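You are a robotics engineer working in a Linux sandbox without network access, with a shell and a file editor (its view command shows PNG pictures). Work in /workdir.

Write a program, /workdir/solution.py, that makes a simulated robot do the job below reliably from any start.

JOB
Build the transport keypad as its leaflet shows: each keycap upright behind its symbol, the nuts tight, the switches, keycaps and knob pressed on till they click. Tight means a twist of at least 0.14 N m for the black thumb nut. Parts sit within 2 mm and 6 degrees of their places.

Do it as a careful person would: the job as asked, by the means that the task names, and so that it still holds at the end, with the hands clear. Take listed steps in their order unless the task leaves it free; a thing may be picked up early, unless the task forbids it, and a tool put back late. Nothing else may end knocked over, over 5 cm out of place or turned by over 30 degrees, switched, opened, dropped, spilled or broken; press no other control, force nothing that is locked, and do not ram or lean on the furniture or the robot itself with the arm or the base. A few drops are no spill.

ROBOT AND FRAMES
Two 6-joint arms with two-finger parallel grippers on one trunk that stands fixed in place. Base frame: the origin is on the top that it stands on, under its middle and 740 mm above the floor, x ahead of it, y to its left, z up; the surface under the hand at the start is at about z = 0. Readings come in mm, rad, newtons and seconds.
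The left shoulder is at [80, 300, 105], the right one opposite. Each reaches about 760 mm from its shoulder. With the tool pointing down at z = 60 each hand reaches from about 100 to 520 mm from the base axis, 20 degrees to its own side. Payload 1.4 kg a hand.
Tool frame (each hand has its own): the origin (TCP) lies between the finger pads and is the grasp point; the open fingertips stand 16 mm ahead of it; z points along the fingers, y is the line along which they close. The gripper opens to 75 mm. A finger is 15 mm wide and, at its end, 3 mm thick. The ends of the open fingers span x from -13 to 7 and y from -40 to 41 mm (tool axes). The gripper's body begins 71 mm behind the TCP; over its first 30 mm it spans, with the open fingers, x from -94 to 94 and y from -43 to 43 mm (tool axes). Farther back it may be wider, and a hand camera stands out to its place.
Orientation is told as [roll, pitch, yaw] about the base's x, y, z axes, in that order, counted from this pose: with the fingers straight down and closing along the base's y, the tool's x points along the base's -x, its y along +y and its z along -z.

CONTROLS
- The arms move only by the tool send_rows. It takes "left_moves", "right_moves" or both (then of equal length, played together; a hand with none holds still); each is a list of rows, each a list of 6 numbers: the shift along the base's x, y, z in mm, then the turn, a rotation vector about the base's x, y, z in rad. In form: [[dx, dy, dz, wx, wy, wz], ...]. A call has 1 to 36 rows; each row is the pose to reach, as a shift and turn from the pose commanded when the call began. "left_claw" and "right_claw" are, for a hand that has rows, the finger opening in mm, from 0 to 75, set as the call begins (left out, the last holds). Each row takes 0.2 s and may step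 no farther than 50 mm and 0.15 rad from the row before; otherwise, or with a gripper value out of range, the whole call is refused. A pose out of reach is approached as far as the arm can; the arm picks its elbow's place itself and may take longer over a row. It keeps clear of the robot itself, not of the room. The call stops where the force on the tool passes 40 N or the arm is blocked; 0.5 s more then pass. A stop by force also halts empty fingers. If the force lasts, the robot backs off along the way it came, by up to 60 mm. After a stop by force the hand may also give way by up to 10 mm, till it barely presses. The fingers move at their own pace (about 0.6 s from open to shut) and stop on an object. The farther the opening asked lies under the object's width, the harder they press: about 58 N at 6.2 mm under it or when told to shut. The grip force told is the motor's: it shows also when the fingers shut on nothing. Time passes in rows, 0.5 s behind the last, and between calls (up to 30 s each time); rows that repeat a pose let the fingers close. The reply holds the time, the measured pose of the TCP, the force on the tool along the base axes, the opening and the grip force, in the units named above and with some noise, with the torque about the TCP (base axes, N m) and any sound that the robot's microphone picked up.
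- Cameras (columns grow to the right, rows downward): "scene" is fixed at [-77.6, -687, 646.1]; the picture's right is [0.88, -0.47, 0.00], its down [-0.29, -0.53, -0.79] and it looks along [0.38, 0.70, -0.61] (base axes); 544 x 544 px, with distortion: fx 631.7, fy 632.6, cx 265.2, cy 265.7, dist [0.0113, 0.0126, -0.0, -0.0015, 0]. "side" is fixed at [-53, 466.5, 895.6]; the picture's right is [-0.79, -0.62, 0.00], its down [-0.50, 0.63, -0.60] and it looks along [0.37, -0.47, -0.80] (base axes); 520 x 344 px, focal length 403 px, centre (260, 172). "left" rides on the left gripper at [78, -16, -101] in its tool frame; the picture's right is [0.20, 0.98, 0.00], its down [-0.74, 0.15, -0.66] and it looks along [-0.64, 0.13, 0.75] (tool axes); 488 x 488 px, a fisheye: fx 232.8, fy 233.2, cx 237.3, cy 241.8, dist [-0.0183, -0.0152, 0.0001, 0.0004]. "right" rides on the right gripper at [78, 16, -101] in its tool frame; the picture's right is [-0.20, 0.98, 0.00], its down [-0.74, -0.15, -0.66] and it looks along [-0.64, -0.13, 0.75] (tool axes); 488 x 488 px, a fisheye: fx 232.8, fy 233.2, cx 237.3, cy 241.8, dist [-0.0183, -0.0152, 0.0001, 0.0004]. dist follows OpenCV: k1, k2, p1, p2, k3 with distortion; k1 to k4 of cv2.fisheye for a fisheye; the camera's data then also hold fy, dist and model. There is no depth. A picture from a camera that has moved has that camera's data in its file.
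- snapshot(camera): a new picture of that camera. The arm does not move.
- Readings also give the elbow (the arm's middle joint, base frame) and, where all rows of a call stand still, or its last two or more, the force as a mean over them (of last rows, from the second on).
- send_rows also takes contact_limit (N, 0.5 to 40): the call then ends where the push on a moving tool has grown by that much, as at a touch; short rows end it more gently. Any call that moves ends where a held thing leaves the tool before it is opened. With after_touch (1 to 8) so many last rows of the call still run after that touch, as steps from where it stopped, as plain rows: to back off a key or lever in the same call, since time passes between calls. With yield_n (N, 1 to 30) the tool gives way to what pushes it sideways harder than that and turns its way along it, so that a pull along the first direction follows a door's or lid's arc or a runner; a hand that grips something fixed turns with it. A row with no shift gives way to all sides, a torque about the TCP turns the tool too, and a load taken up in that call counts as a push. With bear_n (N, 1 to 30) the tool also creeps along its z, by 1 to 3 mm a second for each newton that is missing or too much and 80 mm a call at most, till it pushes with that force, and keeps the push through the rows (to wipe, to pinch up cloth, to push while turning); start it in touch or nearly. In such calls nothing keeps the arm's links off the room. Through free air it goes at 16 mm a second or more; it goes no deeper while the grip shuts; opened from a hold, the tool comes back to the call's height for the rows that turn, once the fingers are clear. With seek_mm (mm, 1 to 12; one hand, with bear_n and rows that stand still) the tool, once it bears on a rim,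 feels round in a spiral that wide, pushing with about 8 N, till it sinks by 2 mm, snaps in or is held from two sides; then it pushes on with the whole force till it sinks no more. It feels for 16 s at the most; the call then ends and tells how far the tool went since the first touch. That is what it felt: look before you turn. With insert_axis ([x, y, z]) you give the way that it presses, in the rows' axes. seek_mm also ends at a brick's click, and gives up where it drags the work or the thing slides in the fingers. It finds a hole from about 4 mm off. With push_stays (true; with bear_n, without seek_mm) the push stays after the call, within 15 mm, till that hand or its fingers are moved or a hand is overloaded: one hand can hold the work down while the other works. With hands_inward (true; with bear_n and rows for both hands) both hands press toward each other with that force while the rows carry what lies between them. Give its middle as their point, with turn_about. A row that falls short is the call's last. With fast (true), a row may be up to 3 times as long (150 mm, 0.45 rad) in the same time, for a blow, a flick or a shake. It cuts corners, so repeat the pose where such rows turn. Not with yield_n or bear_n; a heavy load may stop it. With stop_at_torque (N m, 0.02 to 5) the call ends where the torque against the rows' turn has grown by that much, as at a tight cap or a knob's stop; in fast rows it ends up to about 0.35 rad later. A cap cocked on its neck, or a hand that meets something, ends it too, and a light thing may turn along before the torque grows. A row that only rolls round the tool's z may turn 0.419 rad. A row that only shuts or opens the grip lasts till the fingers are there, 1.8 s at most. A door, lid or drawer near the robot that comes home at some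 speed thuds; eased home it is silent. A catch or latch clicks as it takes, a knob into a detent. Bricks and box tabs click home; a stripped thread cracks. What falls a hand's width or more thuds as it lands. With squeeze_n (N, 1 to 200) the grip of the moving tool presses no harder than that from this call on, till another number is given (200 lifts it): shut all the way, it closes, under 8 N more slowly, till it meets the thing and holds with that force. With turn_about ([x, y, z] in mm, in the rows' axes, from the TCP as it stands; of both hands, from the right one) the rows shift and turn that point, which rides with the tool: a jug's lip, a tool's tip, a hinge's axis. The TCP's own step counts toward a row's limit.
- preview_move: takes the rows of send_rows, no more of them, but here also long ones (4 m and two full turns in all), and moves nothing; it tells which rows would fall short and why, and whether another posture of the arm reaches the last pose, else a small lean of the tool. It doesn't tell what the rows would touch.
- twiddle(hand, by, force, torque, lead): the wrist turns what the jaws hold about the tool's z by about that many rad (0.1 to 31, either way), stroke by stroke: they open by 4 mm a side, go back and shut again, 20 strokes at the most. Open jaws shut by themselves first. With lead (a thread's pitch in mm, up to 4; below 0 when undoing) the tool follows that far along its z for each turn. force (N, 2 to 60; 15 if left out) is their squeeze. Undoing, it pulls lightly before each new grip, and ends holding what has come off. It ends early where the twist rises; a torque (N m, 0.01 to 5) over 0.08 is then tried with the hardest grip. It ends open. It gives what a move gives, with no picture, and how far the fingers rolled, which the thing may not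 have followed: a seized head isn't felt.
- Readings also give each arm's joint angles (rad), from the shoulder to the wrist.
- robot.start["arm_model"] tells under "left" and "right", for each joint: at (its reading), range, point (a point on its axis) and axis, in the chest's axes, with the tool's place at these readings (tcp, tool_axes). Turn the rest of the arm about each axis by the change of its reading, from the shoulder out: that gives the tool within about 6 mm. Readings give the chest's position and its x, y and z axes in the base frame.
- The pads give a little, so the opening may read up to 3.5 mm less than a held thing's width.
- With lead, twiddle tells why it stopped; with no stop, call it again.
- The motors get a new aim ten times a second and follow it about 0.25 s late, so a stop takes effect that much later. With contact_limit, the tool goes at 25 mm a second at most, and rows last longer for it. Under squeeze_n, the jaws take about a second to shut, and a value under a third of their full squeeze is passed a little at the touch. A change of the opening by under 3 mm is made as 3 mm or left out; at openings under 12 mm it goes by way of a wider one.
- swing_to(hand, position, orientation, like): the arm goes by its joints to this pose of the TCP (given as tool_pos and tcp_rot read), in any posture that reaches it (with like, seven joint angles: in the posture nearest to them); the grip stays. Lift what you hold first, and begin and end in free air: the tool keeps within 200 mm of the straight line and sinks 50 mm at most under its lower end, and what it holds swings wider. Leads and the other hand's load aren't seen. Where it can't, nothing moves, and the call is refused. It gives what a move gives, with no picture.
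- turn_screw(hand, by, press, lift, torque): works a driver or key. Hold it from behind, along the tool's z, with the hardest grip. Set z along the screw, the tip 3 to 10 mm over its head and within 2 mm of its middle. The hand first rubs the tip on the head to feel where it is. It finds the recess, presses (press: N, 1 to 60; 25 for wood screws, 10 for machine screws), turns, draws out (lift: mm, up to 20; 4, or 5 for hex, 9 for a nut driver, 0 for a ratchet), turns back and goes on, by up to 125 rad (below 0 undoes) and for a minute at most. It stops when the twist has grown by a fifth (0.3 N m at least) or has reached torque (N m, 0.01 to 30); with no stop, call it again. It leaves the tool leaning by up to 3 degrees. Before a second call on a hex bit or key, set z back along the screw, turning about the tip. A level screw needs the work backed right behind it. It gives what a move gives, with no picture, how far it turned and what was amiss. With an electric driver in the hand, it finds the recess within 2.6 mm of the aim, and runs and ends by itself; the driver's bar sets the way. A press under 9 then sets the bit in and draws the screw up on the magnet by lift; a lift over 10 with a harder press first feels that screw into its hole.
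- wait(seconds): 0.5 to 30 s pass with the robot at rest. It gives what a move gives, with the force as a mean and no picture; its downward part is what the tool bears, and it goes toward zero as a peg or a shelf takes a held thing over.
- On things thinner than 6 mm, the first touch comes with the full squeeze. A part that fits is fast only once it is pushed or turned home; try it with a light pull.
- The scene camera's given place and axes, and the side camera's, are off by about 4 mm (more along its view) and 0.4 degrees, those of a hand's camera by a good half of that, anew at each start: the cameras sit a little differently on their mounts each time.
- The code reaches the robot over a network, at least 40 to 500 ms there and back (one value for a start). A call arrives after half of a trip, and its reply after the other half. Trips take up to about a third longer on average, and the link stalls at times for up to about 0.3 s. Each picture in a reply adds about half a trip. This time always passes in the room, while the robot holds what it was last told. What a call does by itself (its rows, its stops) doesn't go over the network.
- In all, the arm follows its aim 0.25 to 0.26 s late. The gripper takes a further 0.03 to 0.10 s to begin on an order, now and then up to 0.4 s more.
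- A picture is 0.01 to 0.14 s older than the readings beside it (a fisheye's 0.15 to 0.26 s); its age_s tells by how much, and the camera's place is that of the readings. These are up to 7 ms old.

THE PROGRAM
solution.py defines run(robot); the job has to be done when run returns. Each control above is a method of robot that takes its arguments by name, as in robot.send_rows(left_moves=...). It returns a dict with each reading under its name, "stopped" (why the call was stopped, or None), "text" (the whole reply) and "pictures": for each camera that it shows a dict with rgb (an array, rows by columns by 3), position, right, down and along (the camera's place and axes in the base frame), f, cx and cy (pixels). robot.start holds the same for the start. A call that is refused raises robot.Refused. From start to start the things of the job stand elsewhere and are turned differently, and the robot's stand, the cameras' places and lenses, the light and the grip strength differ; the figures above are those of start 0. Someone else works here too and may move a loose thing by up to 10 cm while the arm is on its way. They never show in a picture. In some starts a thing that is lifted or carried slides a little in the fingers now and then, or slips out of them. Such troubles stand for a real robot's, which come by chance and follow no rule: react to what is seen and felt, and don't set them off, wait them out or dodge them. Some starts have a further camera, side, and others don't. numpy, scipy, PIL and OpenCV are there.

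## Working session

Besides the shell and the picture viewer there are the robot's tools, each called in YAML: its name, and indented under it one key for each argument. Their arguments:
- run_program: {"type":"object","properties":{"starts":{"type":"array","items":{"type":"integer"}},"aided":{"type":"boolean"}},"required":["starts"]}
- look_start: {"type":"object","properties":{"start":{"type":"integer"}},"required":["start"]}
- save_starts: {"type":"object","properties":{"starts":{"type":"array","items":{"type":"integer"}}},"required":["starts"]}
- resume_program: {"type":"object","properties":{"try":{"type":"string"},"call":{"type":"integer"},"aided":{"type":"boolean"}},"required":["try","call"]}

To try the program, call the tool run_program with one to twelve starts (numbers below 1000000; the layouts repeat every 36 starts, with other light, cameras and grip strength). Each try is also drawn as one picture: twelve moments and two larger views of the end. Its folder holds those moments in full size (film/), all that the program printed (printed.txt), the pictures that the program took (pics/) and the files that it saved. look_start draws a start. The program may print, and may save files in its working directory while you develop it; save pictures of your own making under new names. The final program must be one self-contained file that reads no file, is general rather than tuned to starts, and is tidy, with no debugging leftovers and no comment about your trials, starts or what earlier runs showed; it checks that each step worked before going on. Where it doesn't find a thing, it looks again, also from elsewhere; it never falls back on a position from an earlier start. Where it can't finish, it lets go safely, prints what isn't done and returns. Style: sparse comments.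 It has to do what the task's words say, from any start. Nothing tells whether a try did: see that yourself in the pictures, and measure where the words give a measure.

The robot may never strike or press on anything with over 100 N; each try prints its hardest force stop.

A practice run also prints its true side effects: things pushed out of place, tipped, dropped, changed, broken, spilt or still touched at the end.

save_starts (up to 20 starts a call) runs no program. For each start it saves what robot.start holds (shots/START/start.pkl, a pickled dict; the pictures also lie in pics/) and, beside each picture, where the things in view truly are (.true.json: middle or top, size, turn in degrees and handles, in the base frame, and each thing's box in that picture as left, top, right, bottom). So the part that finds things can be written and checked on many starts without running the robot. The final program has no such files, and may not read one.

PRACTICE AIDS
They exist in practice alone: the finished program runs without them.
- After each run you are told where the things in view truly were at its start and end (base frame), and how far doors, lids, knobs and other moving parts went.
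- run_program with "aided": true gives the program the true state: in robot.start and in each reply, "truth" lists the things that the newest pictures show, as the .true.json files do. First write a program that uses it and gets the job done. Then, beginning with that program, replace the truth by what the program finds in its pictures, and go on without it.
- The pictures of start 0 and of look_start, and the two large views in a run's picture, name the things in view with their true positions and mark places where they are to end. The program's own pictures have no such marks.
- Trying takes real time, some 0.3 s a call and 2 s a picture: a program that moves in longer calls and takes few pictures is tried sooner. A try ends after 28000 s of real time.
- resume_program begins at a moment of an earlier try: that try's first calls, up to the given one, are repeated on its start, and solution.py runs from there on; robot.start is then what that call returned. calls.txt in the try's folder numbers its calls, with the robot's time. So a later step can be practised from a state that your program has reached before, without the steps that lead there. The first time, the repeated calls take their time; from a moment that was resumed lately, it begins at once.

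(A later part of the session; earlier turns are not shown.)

```bash
cd /workdir && ls && wc -l src/*.py && cat build.py && cat src/a_geo.py src/b_kin.py
```

```text
__pycache__
ba.py
build.py
cam0.py
dev.py
k0.py
kin.py
lay0.py
ld.py
lib.py
mont.py
o1.txt
o2.txt
pics
rig.py
runs
shots
show.py
solution.py
src
start0
t1.py
t10.py
t11.py
t12.py
t13.py
t14.py
t15.py
t16.pkl
t16.py
t17.py
t18.py
t19.py
t2.py
t20.py
t21.py
t22.py
t3.pkl
t3.py
t4.py
t5.py
t6.py
t7.py
t8.py
t9.py
test_a.py
test_b.py
test_c.py
v
viz.py
  101 src/a_geo.py
   41 src/b_kin.py
  235 src/c_cam.py
   85 src/d_parts.py
  137 src/e_map.py
  103 src/f_arm.py
  158 src/g_see.py
  860 total
import glob,sys
src=''.join(open(f).read() for f in sorted(glob.glob('/workdir/src/*.py')))
open('/workdir/lib.py','w').write(src)
"""Builds the transport keypad: circuit board, switch plate, nuts, switches, keycaps, knob."""
from functools import cached_property

import cv2
import numpy as np
from numpy.linalg import inv
from scipy import ndimage
from scipy.spatial.transform import Rotation

# ---------------------------------------------------------------- geometry

DOWN = np.diag([-1., 1., -1.])
DEG = np.pi / 180


def rx(a):
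    c, s = np.cos(a), np.sin(a)
    return np.array([[1, 0, 0], [0, c, -s], [0, s, c]])


def ry(a):
    c, s = np.cos(a), np.sin(a)
    return np.array([[c, 0, s], [0, 1, 0], [-s, 0, c]])


def rz(a):
    c, s = np.cos(a), np.sin(a)
    return np.array([[c, -s, 0], [s, c, 0], [0, 0, 1]])


def se3(R, p):
    T = np.eye(4)
    T[:3, :3], T[:3, 3] = R, p
    return T


def at(x=0., y=0., z=0., yaw=0.):
    """An upright pose; arrays give a stack of them."""
    T = np.zeros(np.broadcast(x, y, z, yaw).shape + (4, 4)) + np.eye(4)
    T[..., 0, 0] = T[..., 1, 1] = np.cos(yaw)
    T[..., 0, 1], T[..., 1, 0] = -np.sin(yaw), np.sin(yaw)
    T[..., 0, 3], T[..., 1, 3], T[..., 2, 3] = x, y, z
    return T


def down(x=0., y=0., z=0., yaw=0.):
    return at(x, y, z, yaw) @ se3(DOWN, (0, 0, 0))


def up(T, height):
    return at(z=height) @ T


def apply(T, P):
    P = np.asarray(P, float)
    return P @ np.swapaxes(T[..., :3, :3], -1, -2) + (T[..., None, :3, 3] if P.ndim > 1 else T[..., :3, 3])


def turn(w):
    return Rotation.from_rotvec(np.array(w, float)).as_matrix()


def rotvec(R):
    return Rotation.from_matrix(R).as_rotvec()


def twist(v):
    return se3(turn(v[3:6]), v[:3])


def untwist(T):
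    return np.r_[T[:3, 3], rotvec(T[:3, :3])]


def yaw_of(T):
    return np.arctan2(T[..., 1, 0], T[..., 0, 0])


def tilt_of(T):
    return np.arccos(np.clip(abs(T[..., 2, 2]), 0, 1))


def wrap(a, period=2 * np.pi):
    return (a + period / 2) % period - period / 2


def norm(v):
    return np.linalg.norm(v, axis=-1)


def unit(v):
    return v / (norm(v)[..., None] + 1e-12)


def carry(T):
    """Takes a small motion given in the axes T is placed in to T's own axes."""
    R, A = T[:3, :3].T, np.zeros((6, 6))
    A[:3, :3] = A[3:, 3:] = R
    A[:3, 3:] = R @ np.cross(np.eye(3), T[:3, 3]).T
    return A


# ---------------------------------------------------------------- arm kinematics

FEET = {'left': np.array([60., 300., 105.]), 'right': np.array([60., -300., 105.])}
UPPER, FORE, CRANK = 264., np.hypot(245, 60), np.arctan2(60, 245)
WRIST = np.array([-44, 0, -166.25])
AXES = (2, 1, 1, 1, 0, 2)
LOW = np.array([-1.9, -1.45, 0.42, -1.48, -1.4, -1.98])
HIGH = np.array([1.9, 1.95, 3.0, 1.48, 1.4, 1.98])
STIFFNESS = np.array([80, 80, 80, 10, 10, 10]) * 1000.


def forward(foot, q):
    """The frames of the six joints and of the tool."""
    frames = [foot @ at(yaw=q[0])]
    for R, p in ((ry(q[1]), (20, 0, 0)), (ry(q[2] - np.pi / 2), (0, 0, UPPER)), (ry(q[3] - np.pi / 2), (245, 0, 60)),
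                 (rx(q[4]), (0, 0, -74)), (rz(q[5]), (0, 0, 0)), (DOWN, WRIST)):
        frames.append(frames[-1] @ se3(R, p))
    return frames


def inverse(hand, T):
    """Joint angles for tool poses; one out of reach gives angles beyond the limits."""
    x, y, z = np.moveaxis(apply(T, WRIST) - FEET[hand], -1, 0)
    swing = np.arctan2(y, x)
    M = at(yaw=-swing)[..., :3, :3] @ T[..., :3, :3] @ DOWN
    pitch, lean, roll = np.arctan2(M[..., 0, 2], M[..., 2, 2]), np.arcsin(-M[..., 1, 2]), np.arctan2(M[..., 1, 0], M[..., 1, 1])
    out, high = np.hypot(x, y) + 74 * np.sin(pitch) - 20, z + 74 * np.cos(pitch)
    span = np.hypot(out, high)
    bend = np.arccos(np.clip((UPPER ** 2 + FORE ** 2 - span ** 2) / (2 * UPPER * FORE), -1, 1))
    lift = np.arctan2(out, high) - np.arccos(np.clip((UPPER ** 2 + span ** 2 - FORE ** 2) / (2 * UPPER * span), -1, 1))
    elbow = np.pi - bend + CRANK
    return np.stack([swing, lift, elbow, pitch + np.pi - lift - elbow, lean, roll], -1)


def loaded(hand, T, force):
    """The pose to aim at so that the soft joints push straight down with force at T."""
    foot, q = at(*FEET[hand]), inverse(hand, T)
    moments = [np.cross((T - F)[:3, 3], (0, 0, -force)) @ F[:3, a] for F, a in zip(forward(foot, q), AXES)]
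    return forward(foot, q + moments / STIFFNESS)[-1]
```

```bash
cd /workdir && cat src/c_cam.py src/d_parts.py
```

```text
# ---------------------------------------------------------------- cameras and shapes

class Picture:
    def __init__(self, data):
        self.rgb = np.asarray(data['rgb'])[..., :3].astype(np.float32)
        self.f = np.array([data['f'], data.get('fy', data['f'])])
        self.c = np.array([data['cx'], data['cy']])
        self.model, self.k = data.get('model'), data.get('dist')
        u, _, vt = np.linalg.svd(np.array([data['right'], data['down'], data['along']]).T)
        self.T = se3(u @ vt, data['position'])

    def pixel(self, P):
        P = np.asarray(P, float)
        if self.model == 'fisheye':
            r = np.hypot(P[..., 0], P[..., 1]) + 1e-9
            t = np.arctan2(r, P[..., 2])
            return P[..., :2] * (t * self.bulge(t) / r)[..., None] * self.f + self.c
        m = P[..., :2] / np.maximum(P[..., 2:], 1e-3)
        if self.model:
            k1, k2, p1, p2, k3 = self.k
            x, y = m[..., 0], m[..., 1]
            s = np.minimum(x * x + y * y, 2)
            g = 1 + s * (k1 + s * (k2 + s * k3))
            m = np.stack([x * g + 2 * p1 * x * y + p2 * (s + 2 * x * x),
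                          y * g + p1 * (s + 2 * y * y) + 2 * p2 * x * y], -1)
        return m * self.f + self.c

    def bulge(self, t):
        s, k = np.minimum(t * t, 2.5), self.k
        return 1 + s * (k[0] + s * (k[1] + s * (k[2] + s * k[3])))

    def ray(self, uv):
        m = (np.asarray(uv, float) - self.c) / self.f
        if self.model != 'fisheye':
            v = np.concatenate([m, np.ones_like(m[..., :1])], -1)
            for _ in range(3):
                v[..., :2] += (uv - self.pixel(v)) / self.f
            return unit(v)
        t = d = norm(m) + 1e-9
        for _ in range(6):
            t = d / self.bulge(t)
        return np.concatenate([m * (np.sin(t) / d)[..., None], np.cos(t)[..., None]], -1)

    def inside(self, uv, margin=3):
        h, w = self.rgb.shape[:2]
        ok = (uv > margin).all(-1) & (uv < np.array([w, h]) - 1 - margin).all(-1)
        if self.model == 'fisheye':
            ok &= norm(uv - self.c) < RIM - margin
        return ok

    @cached_property
    def gradient(self):
        soft = cv2.GaussianBlur(self.rgb, (0, 0), 0.7)
        level = cv2.GaussianBlur(self.rgb, (0, 0), 4) + 30
        return [cv2.Sobel(soft, -1, 1 - a, a, scale=1 / 8) / level for a in (0, 1)]

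    def sample(self, uv, image=None):
        uv = np.ascontiguousarray(uv, np.float32)
        return cv2.remap(self.rgb if image is None else image, uv[..., 0], uv[..., 1], cv2.INTER_LINEAR)


RIM = 244
ANY = (np.nan,) * 3
HIDDEN = (-1., -1., -1.)


def rect(w, d, x=0., y=0., cut=0.):
    a, b = w / 2, d / 2
    if not cut:
        return np.array([(a, -b), (a, b), (-a, b), (-a, -b)]) + (x, y)
    return np.array([(a - cut, -b), (a, cut - b), (a, b - cut), (a - cut, b),
                     (cut - a, b), (-a, b - cut), (-a, cut - b), (cut - a, -b)]) + (x, y)


def disc(d, x=0., y=0., n=16):
    a = np.arange(n) * 2 * np.pi / n
    return np.stack([np.cos(a), np.sin(a)], 1) * d / (1 + np.cos(np.pi / n)) + (x, y)


class Solid:
    """A convex body through stacked outlines [(outline, z), ...]."""

    def __init__(self, colour, *rings, side=None, crease=False, weight=1.):
        V = np.array([np.c_[o, np.broadcast_to(z, len(o))] for o, z in rings], float)
        m, n = V.shape[:2]
        nxt, i = np.roll(V, -1, 1), np.arange(n)
        N = unit(np.cross(nxt[:-1] + nxt[1:] - V[:-1] - V[1:], V[1:] + nxt[1:] - V[:-1] - nxt[:-1])).reshape(-1, 3)
        self.N = np.vstack([N, (0, 0, -1), (0, 0, 1)])
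        self.d = (self.N @ V.reshape(-1, 3).T).max(1)
        band = [np.full(n, len(N))] + [k * n + i for k in range(m - 1)] + [np.full(n, len(N) + 1)]
        self.A = np.vstack([V.reshape(-1, 3), V[:-1].reshape(-1, 3)])
        self.B = np.vstack([nxt.reshape(-1, 3), V[1:].reshape(-1, 3)])
        self.F = np.vstack([np.c_[band[k], band[k + 1]] for k in range(m)]
                           + [np.c_[np.roll(b, 1), b] for b in band[1:-1]])
        self.crease = crease & (self.F[:, 1] == len(N) + 1)
        up = np.clip(self.N[:, 2:], 0, 1)
        self.colours = np.array(colour) * (1 if colour is HIDDEN else 0.5 + 0.5 * up) * np.ones_like(up)
        if side is not None:
            self.colours[:-1] = side
        self.centre = V.reshape(-1, 3).mean(0)
        self.radius = norm(V - self.centre).max() + 1e-3
        self.weight = weight


def prism(colour, outline, z0, z1, **kw):
    return Solid(colour, (outline, z0), (outline, z1), **kw)


def decal(colour, outline, z, **kw):
    return prism(colour, outline, z, z + 0.03, side=colour, **kw)


def cast(scene, rays, ground=ANY):
    """Distance, colour and scene index of what each camera ray meets first."""
    far = np.full(len(rays), np.inf)
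    colour = np.tile(np.array(ground, float), (len(rays), 1))
    owner = np.full(len(rays), -1)
    for index, (shape, T) in enumerate(scene):
        eye, D = inv(T)[:3, 3], rays @ T[:3, :3]
        for s in shape:
            c = s.centre - eye
            k = np.nonzero(c @ c - np.maximum(D @ c, 0) ** 2 < s.radius ** 2)[0]
            if not len(k):
                continue
            slope = D[k] @ s.N.T
            t = (s.d - s.N @ eye) / np.where(abs(slope) < 1e-9, 1e-9, slope)
            enter = np.where(slope <= -1e-9, t, -np.inf)
            face, t0 = enter.argmax(1), enter.max(1)
            hit = (t0 <= np.where(slope > -1e-9, t, np.inf).min(1)) & (t0 > 0) & (t0 < far[k])
            k = k[hit]
            far[k], colour[k], owner[k] = t0[hit], s.colours[face[hit]], index
    return far, colour, owner


def contour(pic, shape, T, others=(), ground=ANY, step=2.5):
    """Visible edge points of a shape: place, picture normal, expected colour step, weight."""
    eye = inv(T)[:3, 3]
    A, B, W, ids = [], [], [], []
    for n, s in enumerate(shape):
        front = (s.N @ eye > s.d)[s.F]
        k = np.nonzero((front[:, 0] != front[:, 1]) | (s.crease & front[:, 1]))[0] if s.weight else []
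        A.append(s.A[k]), B.append(s.B[k]), W.append(np.full(len(k), s.weight)), ids.append(np.c_[[n] * len(k), k])
    A, B, W, ids = np.vstack(A), np.vstack(B), np.concatenate(W), np.vstack(ids)
    length = np.minimum(norm(pic.pixel(apply(T, A)) - pic.pixel(apply(T, B))), 500)
    count = np.where(length > 0.7, np.maximum(np.round(length / step), 1), 0).astype(int)
    e = np.repeat(np.arange(len(A)), count)
    t = (np.arange(len(e)) - np.repeat(np.cumsum(count) - count, count) + 0.5) / count[e]
    P = A[e] + (B - A)[e] * t[:, None]
    Pc = apply(T, P)
    uv = pic.pixel(Pc)
    along = unit(pic.pixel(apply(T, P + 0.1 * unit(B - A)[e])) - uv)
    normal = along[:, ::-1] * (1, -1)
    k = np.nonzero(pic.inside(uv) & (Pc[:, 2] > 0))[0]
    rays = np.vstack([unit(Pc[k]), pic.ray(uv[k] + 0.8 * normal[k]), pic.ray(uv[k] - 0.8 * normal[k])])
    far, colour, _ = cast([(shape, T), *others], rays, ground)
    colour = colour.reshape(3, -1, 3)
    jump = np.log((colour[1] + 20) / (colour[2] + 20))
    seen = (far[:len(k)] > norm(Pc[k]) - 0.5) & ~(colour[1:, :, 0] < 0).any(0) & ~(norm(jump) < 0.15)
    jump = unit(jump - 0.5 * jump.mean(1, keepdims=True))
    k = k[seen]
    weight = (W * np.minimum(length / np.maximum(count, 1) / step, 1))[e]
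    pic.ids = np.c_[ids[e], t][k]
    return P[k], normal[k], jump[seen], weight[k]


def find_edges(pic, uv, normal, jump, reach):
    """Offset along each normal to the best matching edge, and that edge's strength."""
    s = np.arange(-reach - 1.5, reach + 1.51, 0.5)
    line = uv[:, None] + normal[:, None] * s[:, None]
    along = (normal[:, ::-1] * (1, -1))[:, None]
    profile = (pic.sample(line) + pic.sample(line + 0.8 * along) + pic.sample(line - 0.8 * along)) / 3
    profile /= profile.mean(1, keepdims=True) + 30
    g = profile[:, 4:] - profile[:, :-4] + 0.6 * (profile[:, 3:-1] - profile[:, 1:-3])
    s = s[2:-2]
    g = np.where(np.isnan(jump[:, :1]), norm(g), np.einsum('nsc,nc->ns', g, jump))
    peak = (g[:, 1:-1] >= g[:, :-2]) & (g[:, 1:-1] > g[:, 2:]) & pic.inside(line[:, 3:-3], 2)
    merit = np.where(peak, np.sqrt(np.clip(g[:, 1:-1], 0, 1)) * np.exp(-0.7 * (s[1:-1] / reach) ** 2), 0)
    j, i = merit.argmax(1) + 1, np.arange(len(uv))
    a, b, c = g[i, j - 1], g[i, j], g[i, j + 1]
    offset = s[j] + 0.25 * np.clip((a - c) / np.minimum(a - 2 * b + c, -1e-6), -1, 1)
    return offset, np.where(merit.max(1) > 0, b, 0)


def search(pic, shape, T, span, others=(), ground=ANY, grain=1.3):
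    """Slides a shape by up to span in its own plane; gives the best match of its edges and the pose there."""
    P, normal, jump, w = contour(pic, shape, T, others, ground)
    if len(P) < 10:
        return 0., T
    k = slice(None, None, len(P) // 120 + 1)
    P, normal, jump, w = P[k], normal[k], jump[k], w[k]
    uv = pic.pixel(apply(T, P))
    slope = np.stack([pic.pixel(apply(T, P + a)) - uv for a in np.eye(3)[:2]])
    steps = np.minimum(np.ceil(span * np.median(norm(slope), 1) / grain), 25).astype(int)
    grid = np.stack(np.meshgrid(*[np.linspace(-span, span, 2 * n + 1) for n in steps]), -1).reshape(-1, 2)
    U = uv + np.tensordot(grid, slope, 1)
    g = sum(pic.sample(U, pic.gradient[a]) * normal[:, a, None].astype(np.float32) for a in (0, 1))
    match, unknown = np.einsum('mnc,nc->mn', g, jump.astype(np.float32)), np.isnan(jump[:, 0])
    match[:, unknown] = 0.7 * norm(g[:, unknown])
    score = np.tanh(match / 0.05) @ w / w.sum() * (1 - 0.08 * (norm(grid) / span) ** 2)
    return score.max(), T @ at(*grid[score.argmax()])


class Fit:
    """Pose T of a shape in a camera's frame, pulled onto the picture's edges.

    slack is the prior spread of the pose about its first guess, in the shape's axes, as six sigmas or a covariance."""

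    def __init__(self, pic, shape, T, slack, others=(), ground=ANY, reach=(6, 3, 2), start=None):
        prior = np.linalg.inv(covariance(slack))
        self.T, self.score, self.count = T if start is None else start, 0., 0.
        for r in reach:
            P, normal, jump, w = contour(pic, shape, self.T, others, ground)
            if len(P) < 6:
                self.score = self.count = 0.
                return
            uv = pic.pixel(apply(self.T, P))
            offset, strength = find_edges(pic, uv, normal, jump, r)
            goal = (uv * normal).sum(1) + offset
            trust = w * np.clip((strength - 0.06) / 0.25, 0, 1)
            for scale in np.geomspace(r, max(r / 4, 0.5), 4):
                Pc = apply(self.T, P)
                uv = pic.pixel(Pc)
                miss = goal - (uv * normal).sum(1)
                G = np.stack([((pic.pixel(Pc + 0.01 * a) - uv) * normal).sum(1) / 0.01 for a in self.T[:3, :3].T], 1)
                J = np.c_[G, np.cross(P, G)]
                k = trust / (1 + (miss / scale) ** 2) ** 2 / 0.6 ** 2
                self.info = J.T @ (J * k[:, None])
                move = np.linalg.solve(self.info + prior, J.T @ (k * miss) - prior @ untwist(inv(T) @ self.T))
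                self.T = self.T @ twist(move)
        self.pull = (self.info + prior) @ untwist(inv(T) @ self.T)
        self.count = (trust * np.exp(-0.5 * (miss / 0.8) ** 2)).sum()
        self.score = self.count / w.sum()
        self.detail = P, normal, goal, trust, miss, pic.ids



# ---------------------------------------------------------------- the parts

TABLE, WOOD, NAVY, GREEN = (130, 122, 115), (185, 142, 88), (40, 62, 95), (48, 78, 50)
BLACK, METAL = (32, 30, 28), (150, 147, 145)
BRASS, INK, CHALK, RED = (140, 95, 25), (45, 40, 36), (230, 215, 195), (180, 48, 40)
TIP = 16.
KEYS = [-87 + 23 * i for i in range(7)]
STUDS, ENCODER = (-115, 115), 83
BASE_TOP, BOSS_TOP, BOARD_TOP, PLATE_TOP, STUD_TOP = 13, 20.6, 22.3, 27.6, 40
BOARD, SPACER, PLATE, TRAY_TOP, RAIL_TOP = 1.6, 3.7, 1.6, 8, 18


def arrow(back, tip, half=4.65):
    return np.array([(back, half), (back, -half), (tip, 0)])[::1 if tip > back else -1]


CAPS = {'grey': ((125, 120, 115), INK, [rect(1.8, 8.1, -3.55), arrow(4.35, -2.2, 4.1)]),
        'blue': ((48, 85, 145), CHALK, [arrow(5.4, 0.3), arrow(0.15, -5.2)]),
        'green': ((55, 132, 62), CHALK, [arrow(-3.8, 5.3, 4.4)]),
        'white': ((215, 205, 190), INK, [rect(7.85, 7.85)]),
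        'red': ((170, 45, 36), CHALK, [disc(9.15)]),
        'yellow': ((200, 150, 35), INK, [arrow(-5.4, -0.3), arrow(-0.15, 5.2)]),
        'purple': ((108, 48, 122), CHALK, [rect(3, 8.6, -2.45), rect(3, 8.6, 2.45)])}


def fingers(width, grow=0.):
    """The gripper in tool axes; grown, it only hides what lies behind it."""
    colour = HIDDEN if grow else (45, 40, 36)
    shape = [prism(HIDDEN, rect(110, 200, -41), -120, -66, weight=0)]
    for side in (1, -1):
        rings = []
        for x0, x1, y0, y1, z in ((-5.3, 6.6, -0.35, 2.35, 14.1), (-28.3, 6.7, 0.3, 6.9, -12.4), (-62, 7.2, 3, 24.6, -56.4)):
            o = rect(x1 - x0 + 2 * grow, y1 - y0 + 2 * grow, (x0 + x1) / 2, (y0 + y1 + width) / 2)
            rings.append((o if side > 0 else (o * (1, -1))[::-1], z + grow))
        shape += [Solid(colour, rings[1], rings[0]), Solid(colour, rings[2], rings[1])]
    return shape


def base_shape():
    wide, narrow = rect(260.5, 74, cut=1.6), rect(257.3, 70.8, cut=1.6)
    shape = [Solid(NAVY, (narrow, 3), (wide, 4.6), (wide, 11.4), (narrow, BASE_TOP))]
    shape += [prism(BLACK, rect(8, 36, x), BASE_TOP, 20) for x in (-60, 0, 60)]
    for x in STUDS:
        shape += [prism(BRASS, disc(18, x), BASE_TOP, BOSS_TOP, side=(25, 22, 12), crease=True),
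                  Solid(ANY, (disc(4.4, x, n=8), BOSS_TOP), (disc(4.4, x, n=8), 39), (disc(2.8, x, n=8), STUD_TOP), weight=0.3)]
    return shape + [decal(cap[0], rect(16, 8.6, x, -30.2), BASE_TOP) for x, cap in zip(KEYS, CAPS.values())]


def board_shape():
    shape = [prism(GREEN, rect(256, 50), -BOARD, 0)]
    shape += [prism(BRASS, disc(6.5, x, y, 8), 0, SPACER, side=(22, 24, 10), crease=True)
              for x in (-115, -52.5, 16.5, 115) for y in (-14, 14)]
    shape += [decal(ANY, disc(6, x, n=12), 0) for x in STUDS] + [decal((25, 35, 28), disc(3.2, x, n=8), 0) for x in KEYS]
    return shape + [prism((120, 115, 110), rect(12, 12, ENCODER), 0, 2.8, side=(20, 30, 20), crease=True),
                    prism(ANY, disc(6, ENCODER, n=8), 2.8, 17, weight=0.3)]


def plate_shape(below=(105, 80, 50)):
    holes = [rect(14, 14, x) for x in KEYS] + [disc(5.5, x, n=12) for x in STUDS] + [disc(8, ENCODER, n=12)]
    return [prism(METAL, rect(256, 50), -PLATE, 0)] + [decal(below, hole, 0) for hole in holes]


def tray_shape(rails):
    shape = [prism(WOOD, rect(300, 260), 0, TRAY_TOP, side=(135, 102, 62))]
    return shape + [prism(WOOD, rect(138, 8, 74, y), TRAY_TOP, RAIL_TOP, crease=True, weight=0.3) for y in rails]


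def nut_shape():
    return [prism(BLACK, disc(14.2), 0, 4.5), prism(BLACK, disc(20.6), 4.5, 12.1), decal((8, 8, 8), disc(5.2, n=8), 12.1)]


def switch_shape():
    return [prism(BLACK, rect(13.4, 13.4), 0, 3.6, weight=0.3), prism((60, 52, 42), rect(15.8, 15.8), 3.6, 5.3, weight=0.5),
            prism((205, 200, 190), rect(13.6, 13.6), 5.3, 10.1, side=(160, 152, 140), crease=True),
            prism(RED, rect(5.85, 5.85), 10.1, 11.5), prism(RED, rect(3, 3), 11.5, 14.3, weight=0.3)]


def cap_shape(colour, ink, symbol):
    return [Solid(colour, (rect(17.6, 17.6, cut=0.5), 0), (rect(14.75, 14.75, cut=0.5), 10), crease=True)] + [decal(ink, o, 10.4) for o in symbol]


def knob_shape():
    return [prism(ANY, disc(30, n=24), 0, 15.7, weight=0), decal((145, 143, 145), disc(30.2, n=24), 15.8)]
```

```bash
cd /workdir && cat src/e_map.py src/f_arm.py
```

```text
# ---------------------------------------------------------------- what is known

class Belief:
    """One Kalman filter over the arms' errors and the poses of all things."""

    def __init__(self):
        self.P, self.members = np.zeros((0, 0)), []

    def join(self, member, size):
        n = len(self.P)
        self.P = np.pad(self.P, (0, size))
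        self.members.append(member)
        return slice(n, n + size)

    def reset(self, slot, spread):
        self.P[slot], self.P[:, slot] = 0, 0
        self.loosen(slot, spread)

    def loosen(self, slot, spread):
        self.P[slot, slot] += covariance(spread)

    def update(self, H, info, pull):
        PH = self.P @ H.T
        K = PH @ np.linalg.inv(np.eye(len(H)) + info @ H @ PH)
        self.P -= K @ info @ PH.T
        self.P = (self.P + self.P.T) / 2
        change = K @ pull
        for member in self.members:
            member.shift(change[member.slot])


def covariance(spread):
    spread = np.asarray(spread, float)
    return np.diag(spread ** 2) if spread.ndim == 1 else spread


class Thing:
    """A body whose pose T is kept relative to its parent: the table, a hand or another thing."""

    def __init__(self, belief, kind, shape, turns=1):
        self.belief, self.kind, self.shape, self.turns = belief, kind, shape, turns
        self.size = np.ptp(np.vstack([s.A for s in shape]), axis=0)
        self.large = self.size[0] > 100
        self.parent, self.T, self.slot = None, None, belief.join(self, 6)

    def put(self, T, spread, parent=None):
        self.T, self.parent = T, parent
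        self.belief.reset(self.slot, spread)

    def loosen(self, spread):
        self.belief.loosen(self.slot, spread)

    def shift(self, change):
        if self.T is not None:
            self.T = self.T @ twist(change)

    @property
    def pose(self):
        return self.parent.pose @ self.T if self.parent else self.T

    def jacobian(self):
        J = carry(self.T) @ self.parent.jacobian() if self.parent else np.zeros((6, len(self.belief.P)))
        J[:, self.slot] += np.eye(6)
        return J


class Hand:
    """Where a hand and its camera truly are, given the readings.

    The errors are: foot pose, joint offsets, backlash, sag, a local remainder and the camera's mount."""

    SPREAD = np.array([[2, 2, 3, .02, .02, .001], [.03] * 6, [.003] * 6, [.012] * 6,
                       [.3, .3, .3, .003, .003, .003], [2, 2, 3, .006, .006, .006]])

    def __init__(self, belief, name, start):
        self.belief, self.name, self.slot = belief, name, belief.join(self, 36)
        belief.reset(self.slot, self.SPREAD.ravel())
        self.errors, self.play = np.zeros((6, 6)), np.zeros(6)
        self.read = self.reading(start)
        self.q, self.width = inverse(name, self.read), start[name + '_width']
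        self.mount = se3((inv(self.read) @ Picture(start['pictures'][name]).T)[:3, :3], (78, 16 if name == 'right' else -16, -101))

    def reading(self, reply):
        return se3(Rotation.from_euler('xyz', reply[self.name + '_tcp_rot']).as_matrix() @ DOWN, reply[self.name + '_tool_pos'])

    def shift(self, change):
        self.errors += change.reshape(6, 6)

    def follow(self, read):
        """Take a new reading: the backlash follows the joints and the local remainder fades."""
        q = inverse(self.name, read)
        self.play = np.clip(self.play + (q - self.q) / 0.003, -1, 1)
        fresh = 1 - np.exp(-abs(q - self.q).max() / 0.15)
        keep, P = np.sqrt(1 - fresh), self.belief.P
        local = slice(self.slot.start + 24, self.slot.start + 30)
        self.errors[4] *= keep
        P[local] *= keep
        P[:, local] *= keep
        self.belief.loosen(self.slot, (self.SPREAD * np.array([[.01], [.01], [.01], [.01], [1], [0]])).ravel() * np.sqrt(fresh))
        self.read, self.q = read, q

    def chain(self, q):
        foot = at(*FEET[self.name]) @ twist(self.errors[0])
        frames = forward(foot, q)
        load = (frames[5][:3, 3] + frames[6][:3, 3]) / 2
        moment = np.array([np.cross(load - F[:3, 3], (0, 0, -1)) @ F[:3, a] / 300 for F, a in zip(frames, AXES)])
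        frames = forward(foot, q + self.errors[1] + self.errors[2] * self.play + self.errors[3] * moment)
        return foot, frames, moment, frames[6] @ twist(self.errors[4])

    @property
    def pose(self):
        return self.chain(self.q)[-1]

    @property
    def lens(self):
        return self.mount @ twist(self.errors[5])

    def jacobian(self):
        foot, frames, moment, T = self.chain(self.q)
        joints = np.stack([carry(inv(F) @ T)[:, 3 + a] for F, a in zip(frames, AXES)], 1)
        J = np.zeros((6, len(self.belief.P)))
        J[:, self.slot][:, :30] = np.hstack([carry(inv(foot) @ T), joints, joints * self.play, joints * moment, np.eye(6)])
        return J

    def camera_jacobian(self):
        J = carry(self.lens) @ self.jacobian()
        J[:, self.slot][:, 30:] += np.eye(6)
        return J

    def as_read(self, goal):
        """The reading at which the hand is truly at goal."""
        read = goal
        for _ in range(3):
            read = read @ inv(self.chain(inverse(self.name, read))[-1]) @ goal
        return read


# ---------------------------------------------------------------- moving an arm

def stance(hand, T):
    """A tool pose as swing, reach and height of the wrist, and the wrist's three angles."""
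    C, q = apply(T, WRIST) - FEET[hand], inverse(hand, T)
    return np.array([q[0], np.hypot(C[0], C[1]), C[2], q[1] + q[2] + q[3] - np.pi, q[4], q[5]])


def from_stance(hand, s):
    R = rz(s[0]) @ ry(s[3]) @ rx(s[4]) @ rz(s[5]) @ DOWN
    return se3(R, FEET[hand] + rz(s[0]) @ (s[1], 0, s[2]) - R @ WRIST)


def room(hand, T):
    """How far the joints are from their limits at this pose, in rad."""
    q = inverse(hand, T)
    return min((q - LOW).min(), (HIGH - q).min())


def drawn_in(hand, s):
    """The pose of a stance, drawn toward the arm's foot as far as its reach requires."""
    s = s.copy()
    for _ in range(100):
        T = from_stance(hand, s)
        q = inverse(hand, T)
        if q[3] < HIGH[3] and q[2] > LOW[2]:
            break
        s[1] -= 2
    return T


def sweep(hand, start, end, step=32.):
    """Poses that lead round the arm's foot from start to end."""
    a, b = stance(hand, start), stance(hand, end)
    fine = [drawn_in(hand, a + (b - a) * t) for t in np.linspace(0, 1, 9)]
    moves = np.array([untwist(inv(A) @ B) for A, B in zip(fine, fine[1:])])
    n = int(8 * max(norm(moves[:, :3]).max() / step, norm(moves[:, 3:]).max() / 0.13) + 0.999)
    marks = np.r_[(np.arange(n) + 0.5) / n, 1] if n > 1 else [1]
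    return [drawn_in(hand, a + (b - a) * t) for t in marks]


class Arm(Hand):
    def __init__(self, robot, belief, name):
        super().__init__(belief, name, robot.start)
        self.robot, self.aim, self.reply = robot, self.read, robot.start

    def take(self, reply):
        self.reply, self.width = reply, reply[self.name + '_width']
        self.follow(self.reading(reply))
        return reply

    def send(self, path, claw=None, **options):
        """Run poses given as readings. The robot counts from its own aim, which is tracked here."""
        if claw is not None:
            options[self.name + '_claw'] = float(claw)
        for k in range(0, len(path), 36):
            part = path[k:k + 36]
            rows = [np.r_[T[:3, 3] - self.aim[:3, 3], rotvec(T[:3, :3] @ self.aim[:3, :3].T)].tolist() for T in part]
            reply = self.take(self.robot.send_rows(**{self.name + '_moves': rows}, **options))
            if reply['stopped'] or 'out of reach' in reply['text']:
                self.aim = self.read
                return False
            self.aim = part[-1]
        return True

    def press(self, *goals, step=32., hold=1, **options):
        """Go through true poses; the last may lie beyond what the tool touches."""
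        path = [self.aim]
        for goal in goals:
            path += sweep(self.name, path[-1], self.as_read(goal), step)
        return self.send(path[1:] + path[-1:] * hold, **options)

    def move(self, *goals, **options):
        """Go through true poses in free air, learning how far the arm rests off its aim."""
        done = self.press(*goals, **options)
        self.aim = self.aim @ twist(0.5 * untwist(inv(self.aim) @ self.read))
        return done

    def steer(self, goal, gain=(0.9, 0.9, 0.9), **options):
        """A step to goal that makes up for where the arm rests. No gain in height keeps up a push."""
        lag = rotvec(self.read[:3, :3] @ self.aim[:3, :3].T)
        self.aim = se3(turn(0.7 * lag) @ self.aim[:3, :3], self.aim[:3, 3] + (self.read - self.aim)[:3, 3] * gain)
        return self.press(goal, **{'hold': 0, **options})

    def miss(self, goal, span=0.):
        """How far the tool is off goal: across, at up to span from it, and in height."""
        d = (self.pose - goal)[:3, 3]
        return norm(d[:2]) + span * abs(rotvec(self.pose[:3, :3] @ goal[:3, :3].T)[2]), d[2]

    def settle(self, goal, across=0.5, height=1., span=0., tries=6):
        for _ in range(tries):
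            miss = self.miss(goal, span)
            if miss[0] < across and abs(miss[1]) < height:
                break
            self.steer(goal)

    def stay(self, rows=2, **options):
        return self.send([self.aim] * rows, **options)

    def picture(self):
        return Picture(self.robot.snapshot(camera=self.name)['pictures'][self.name])
```

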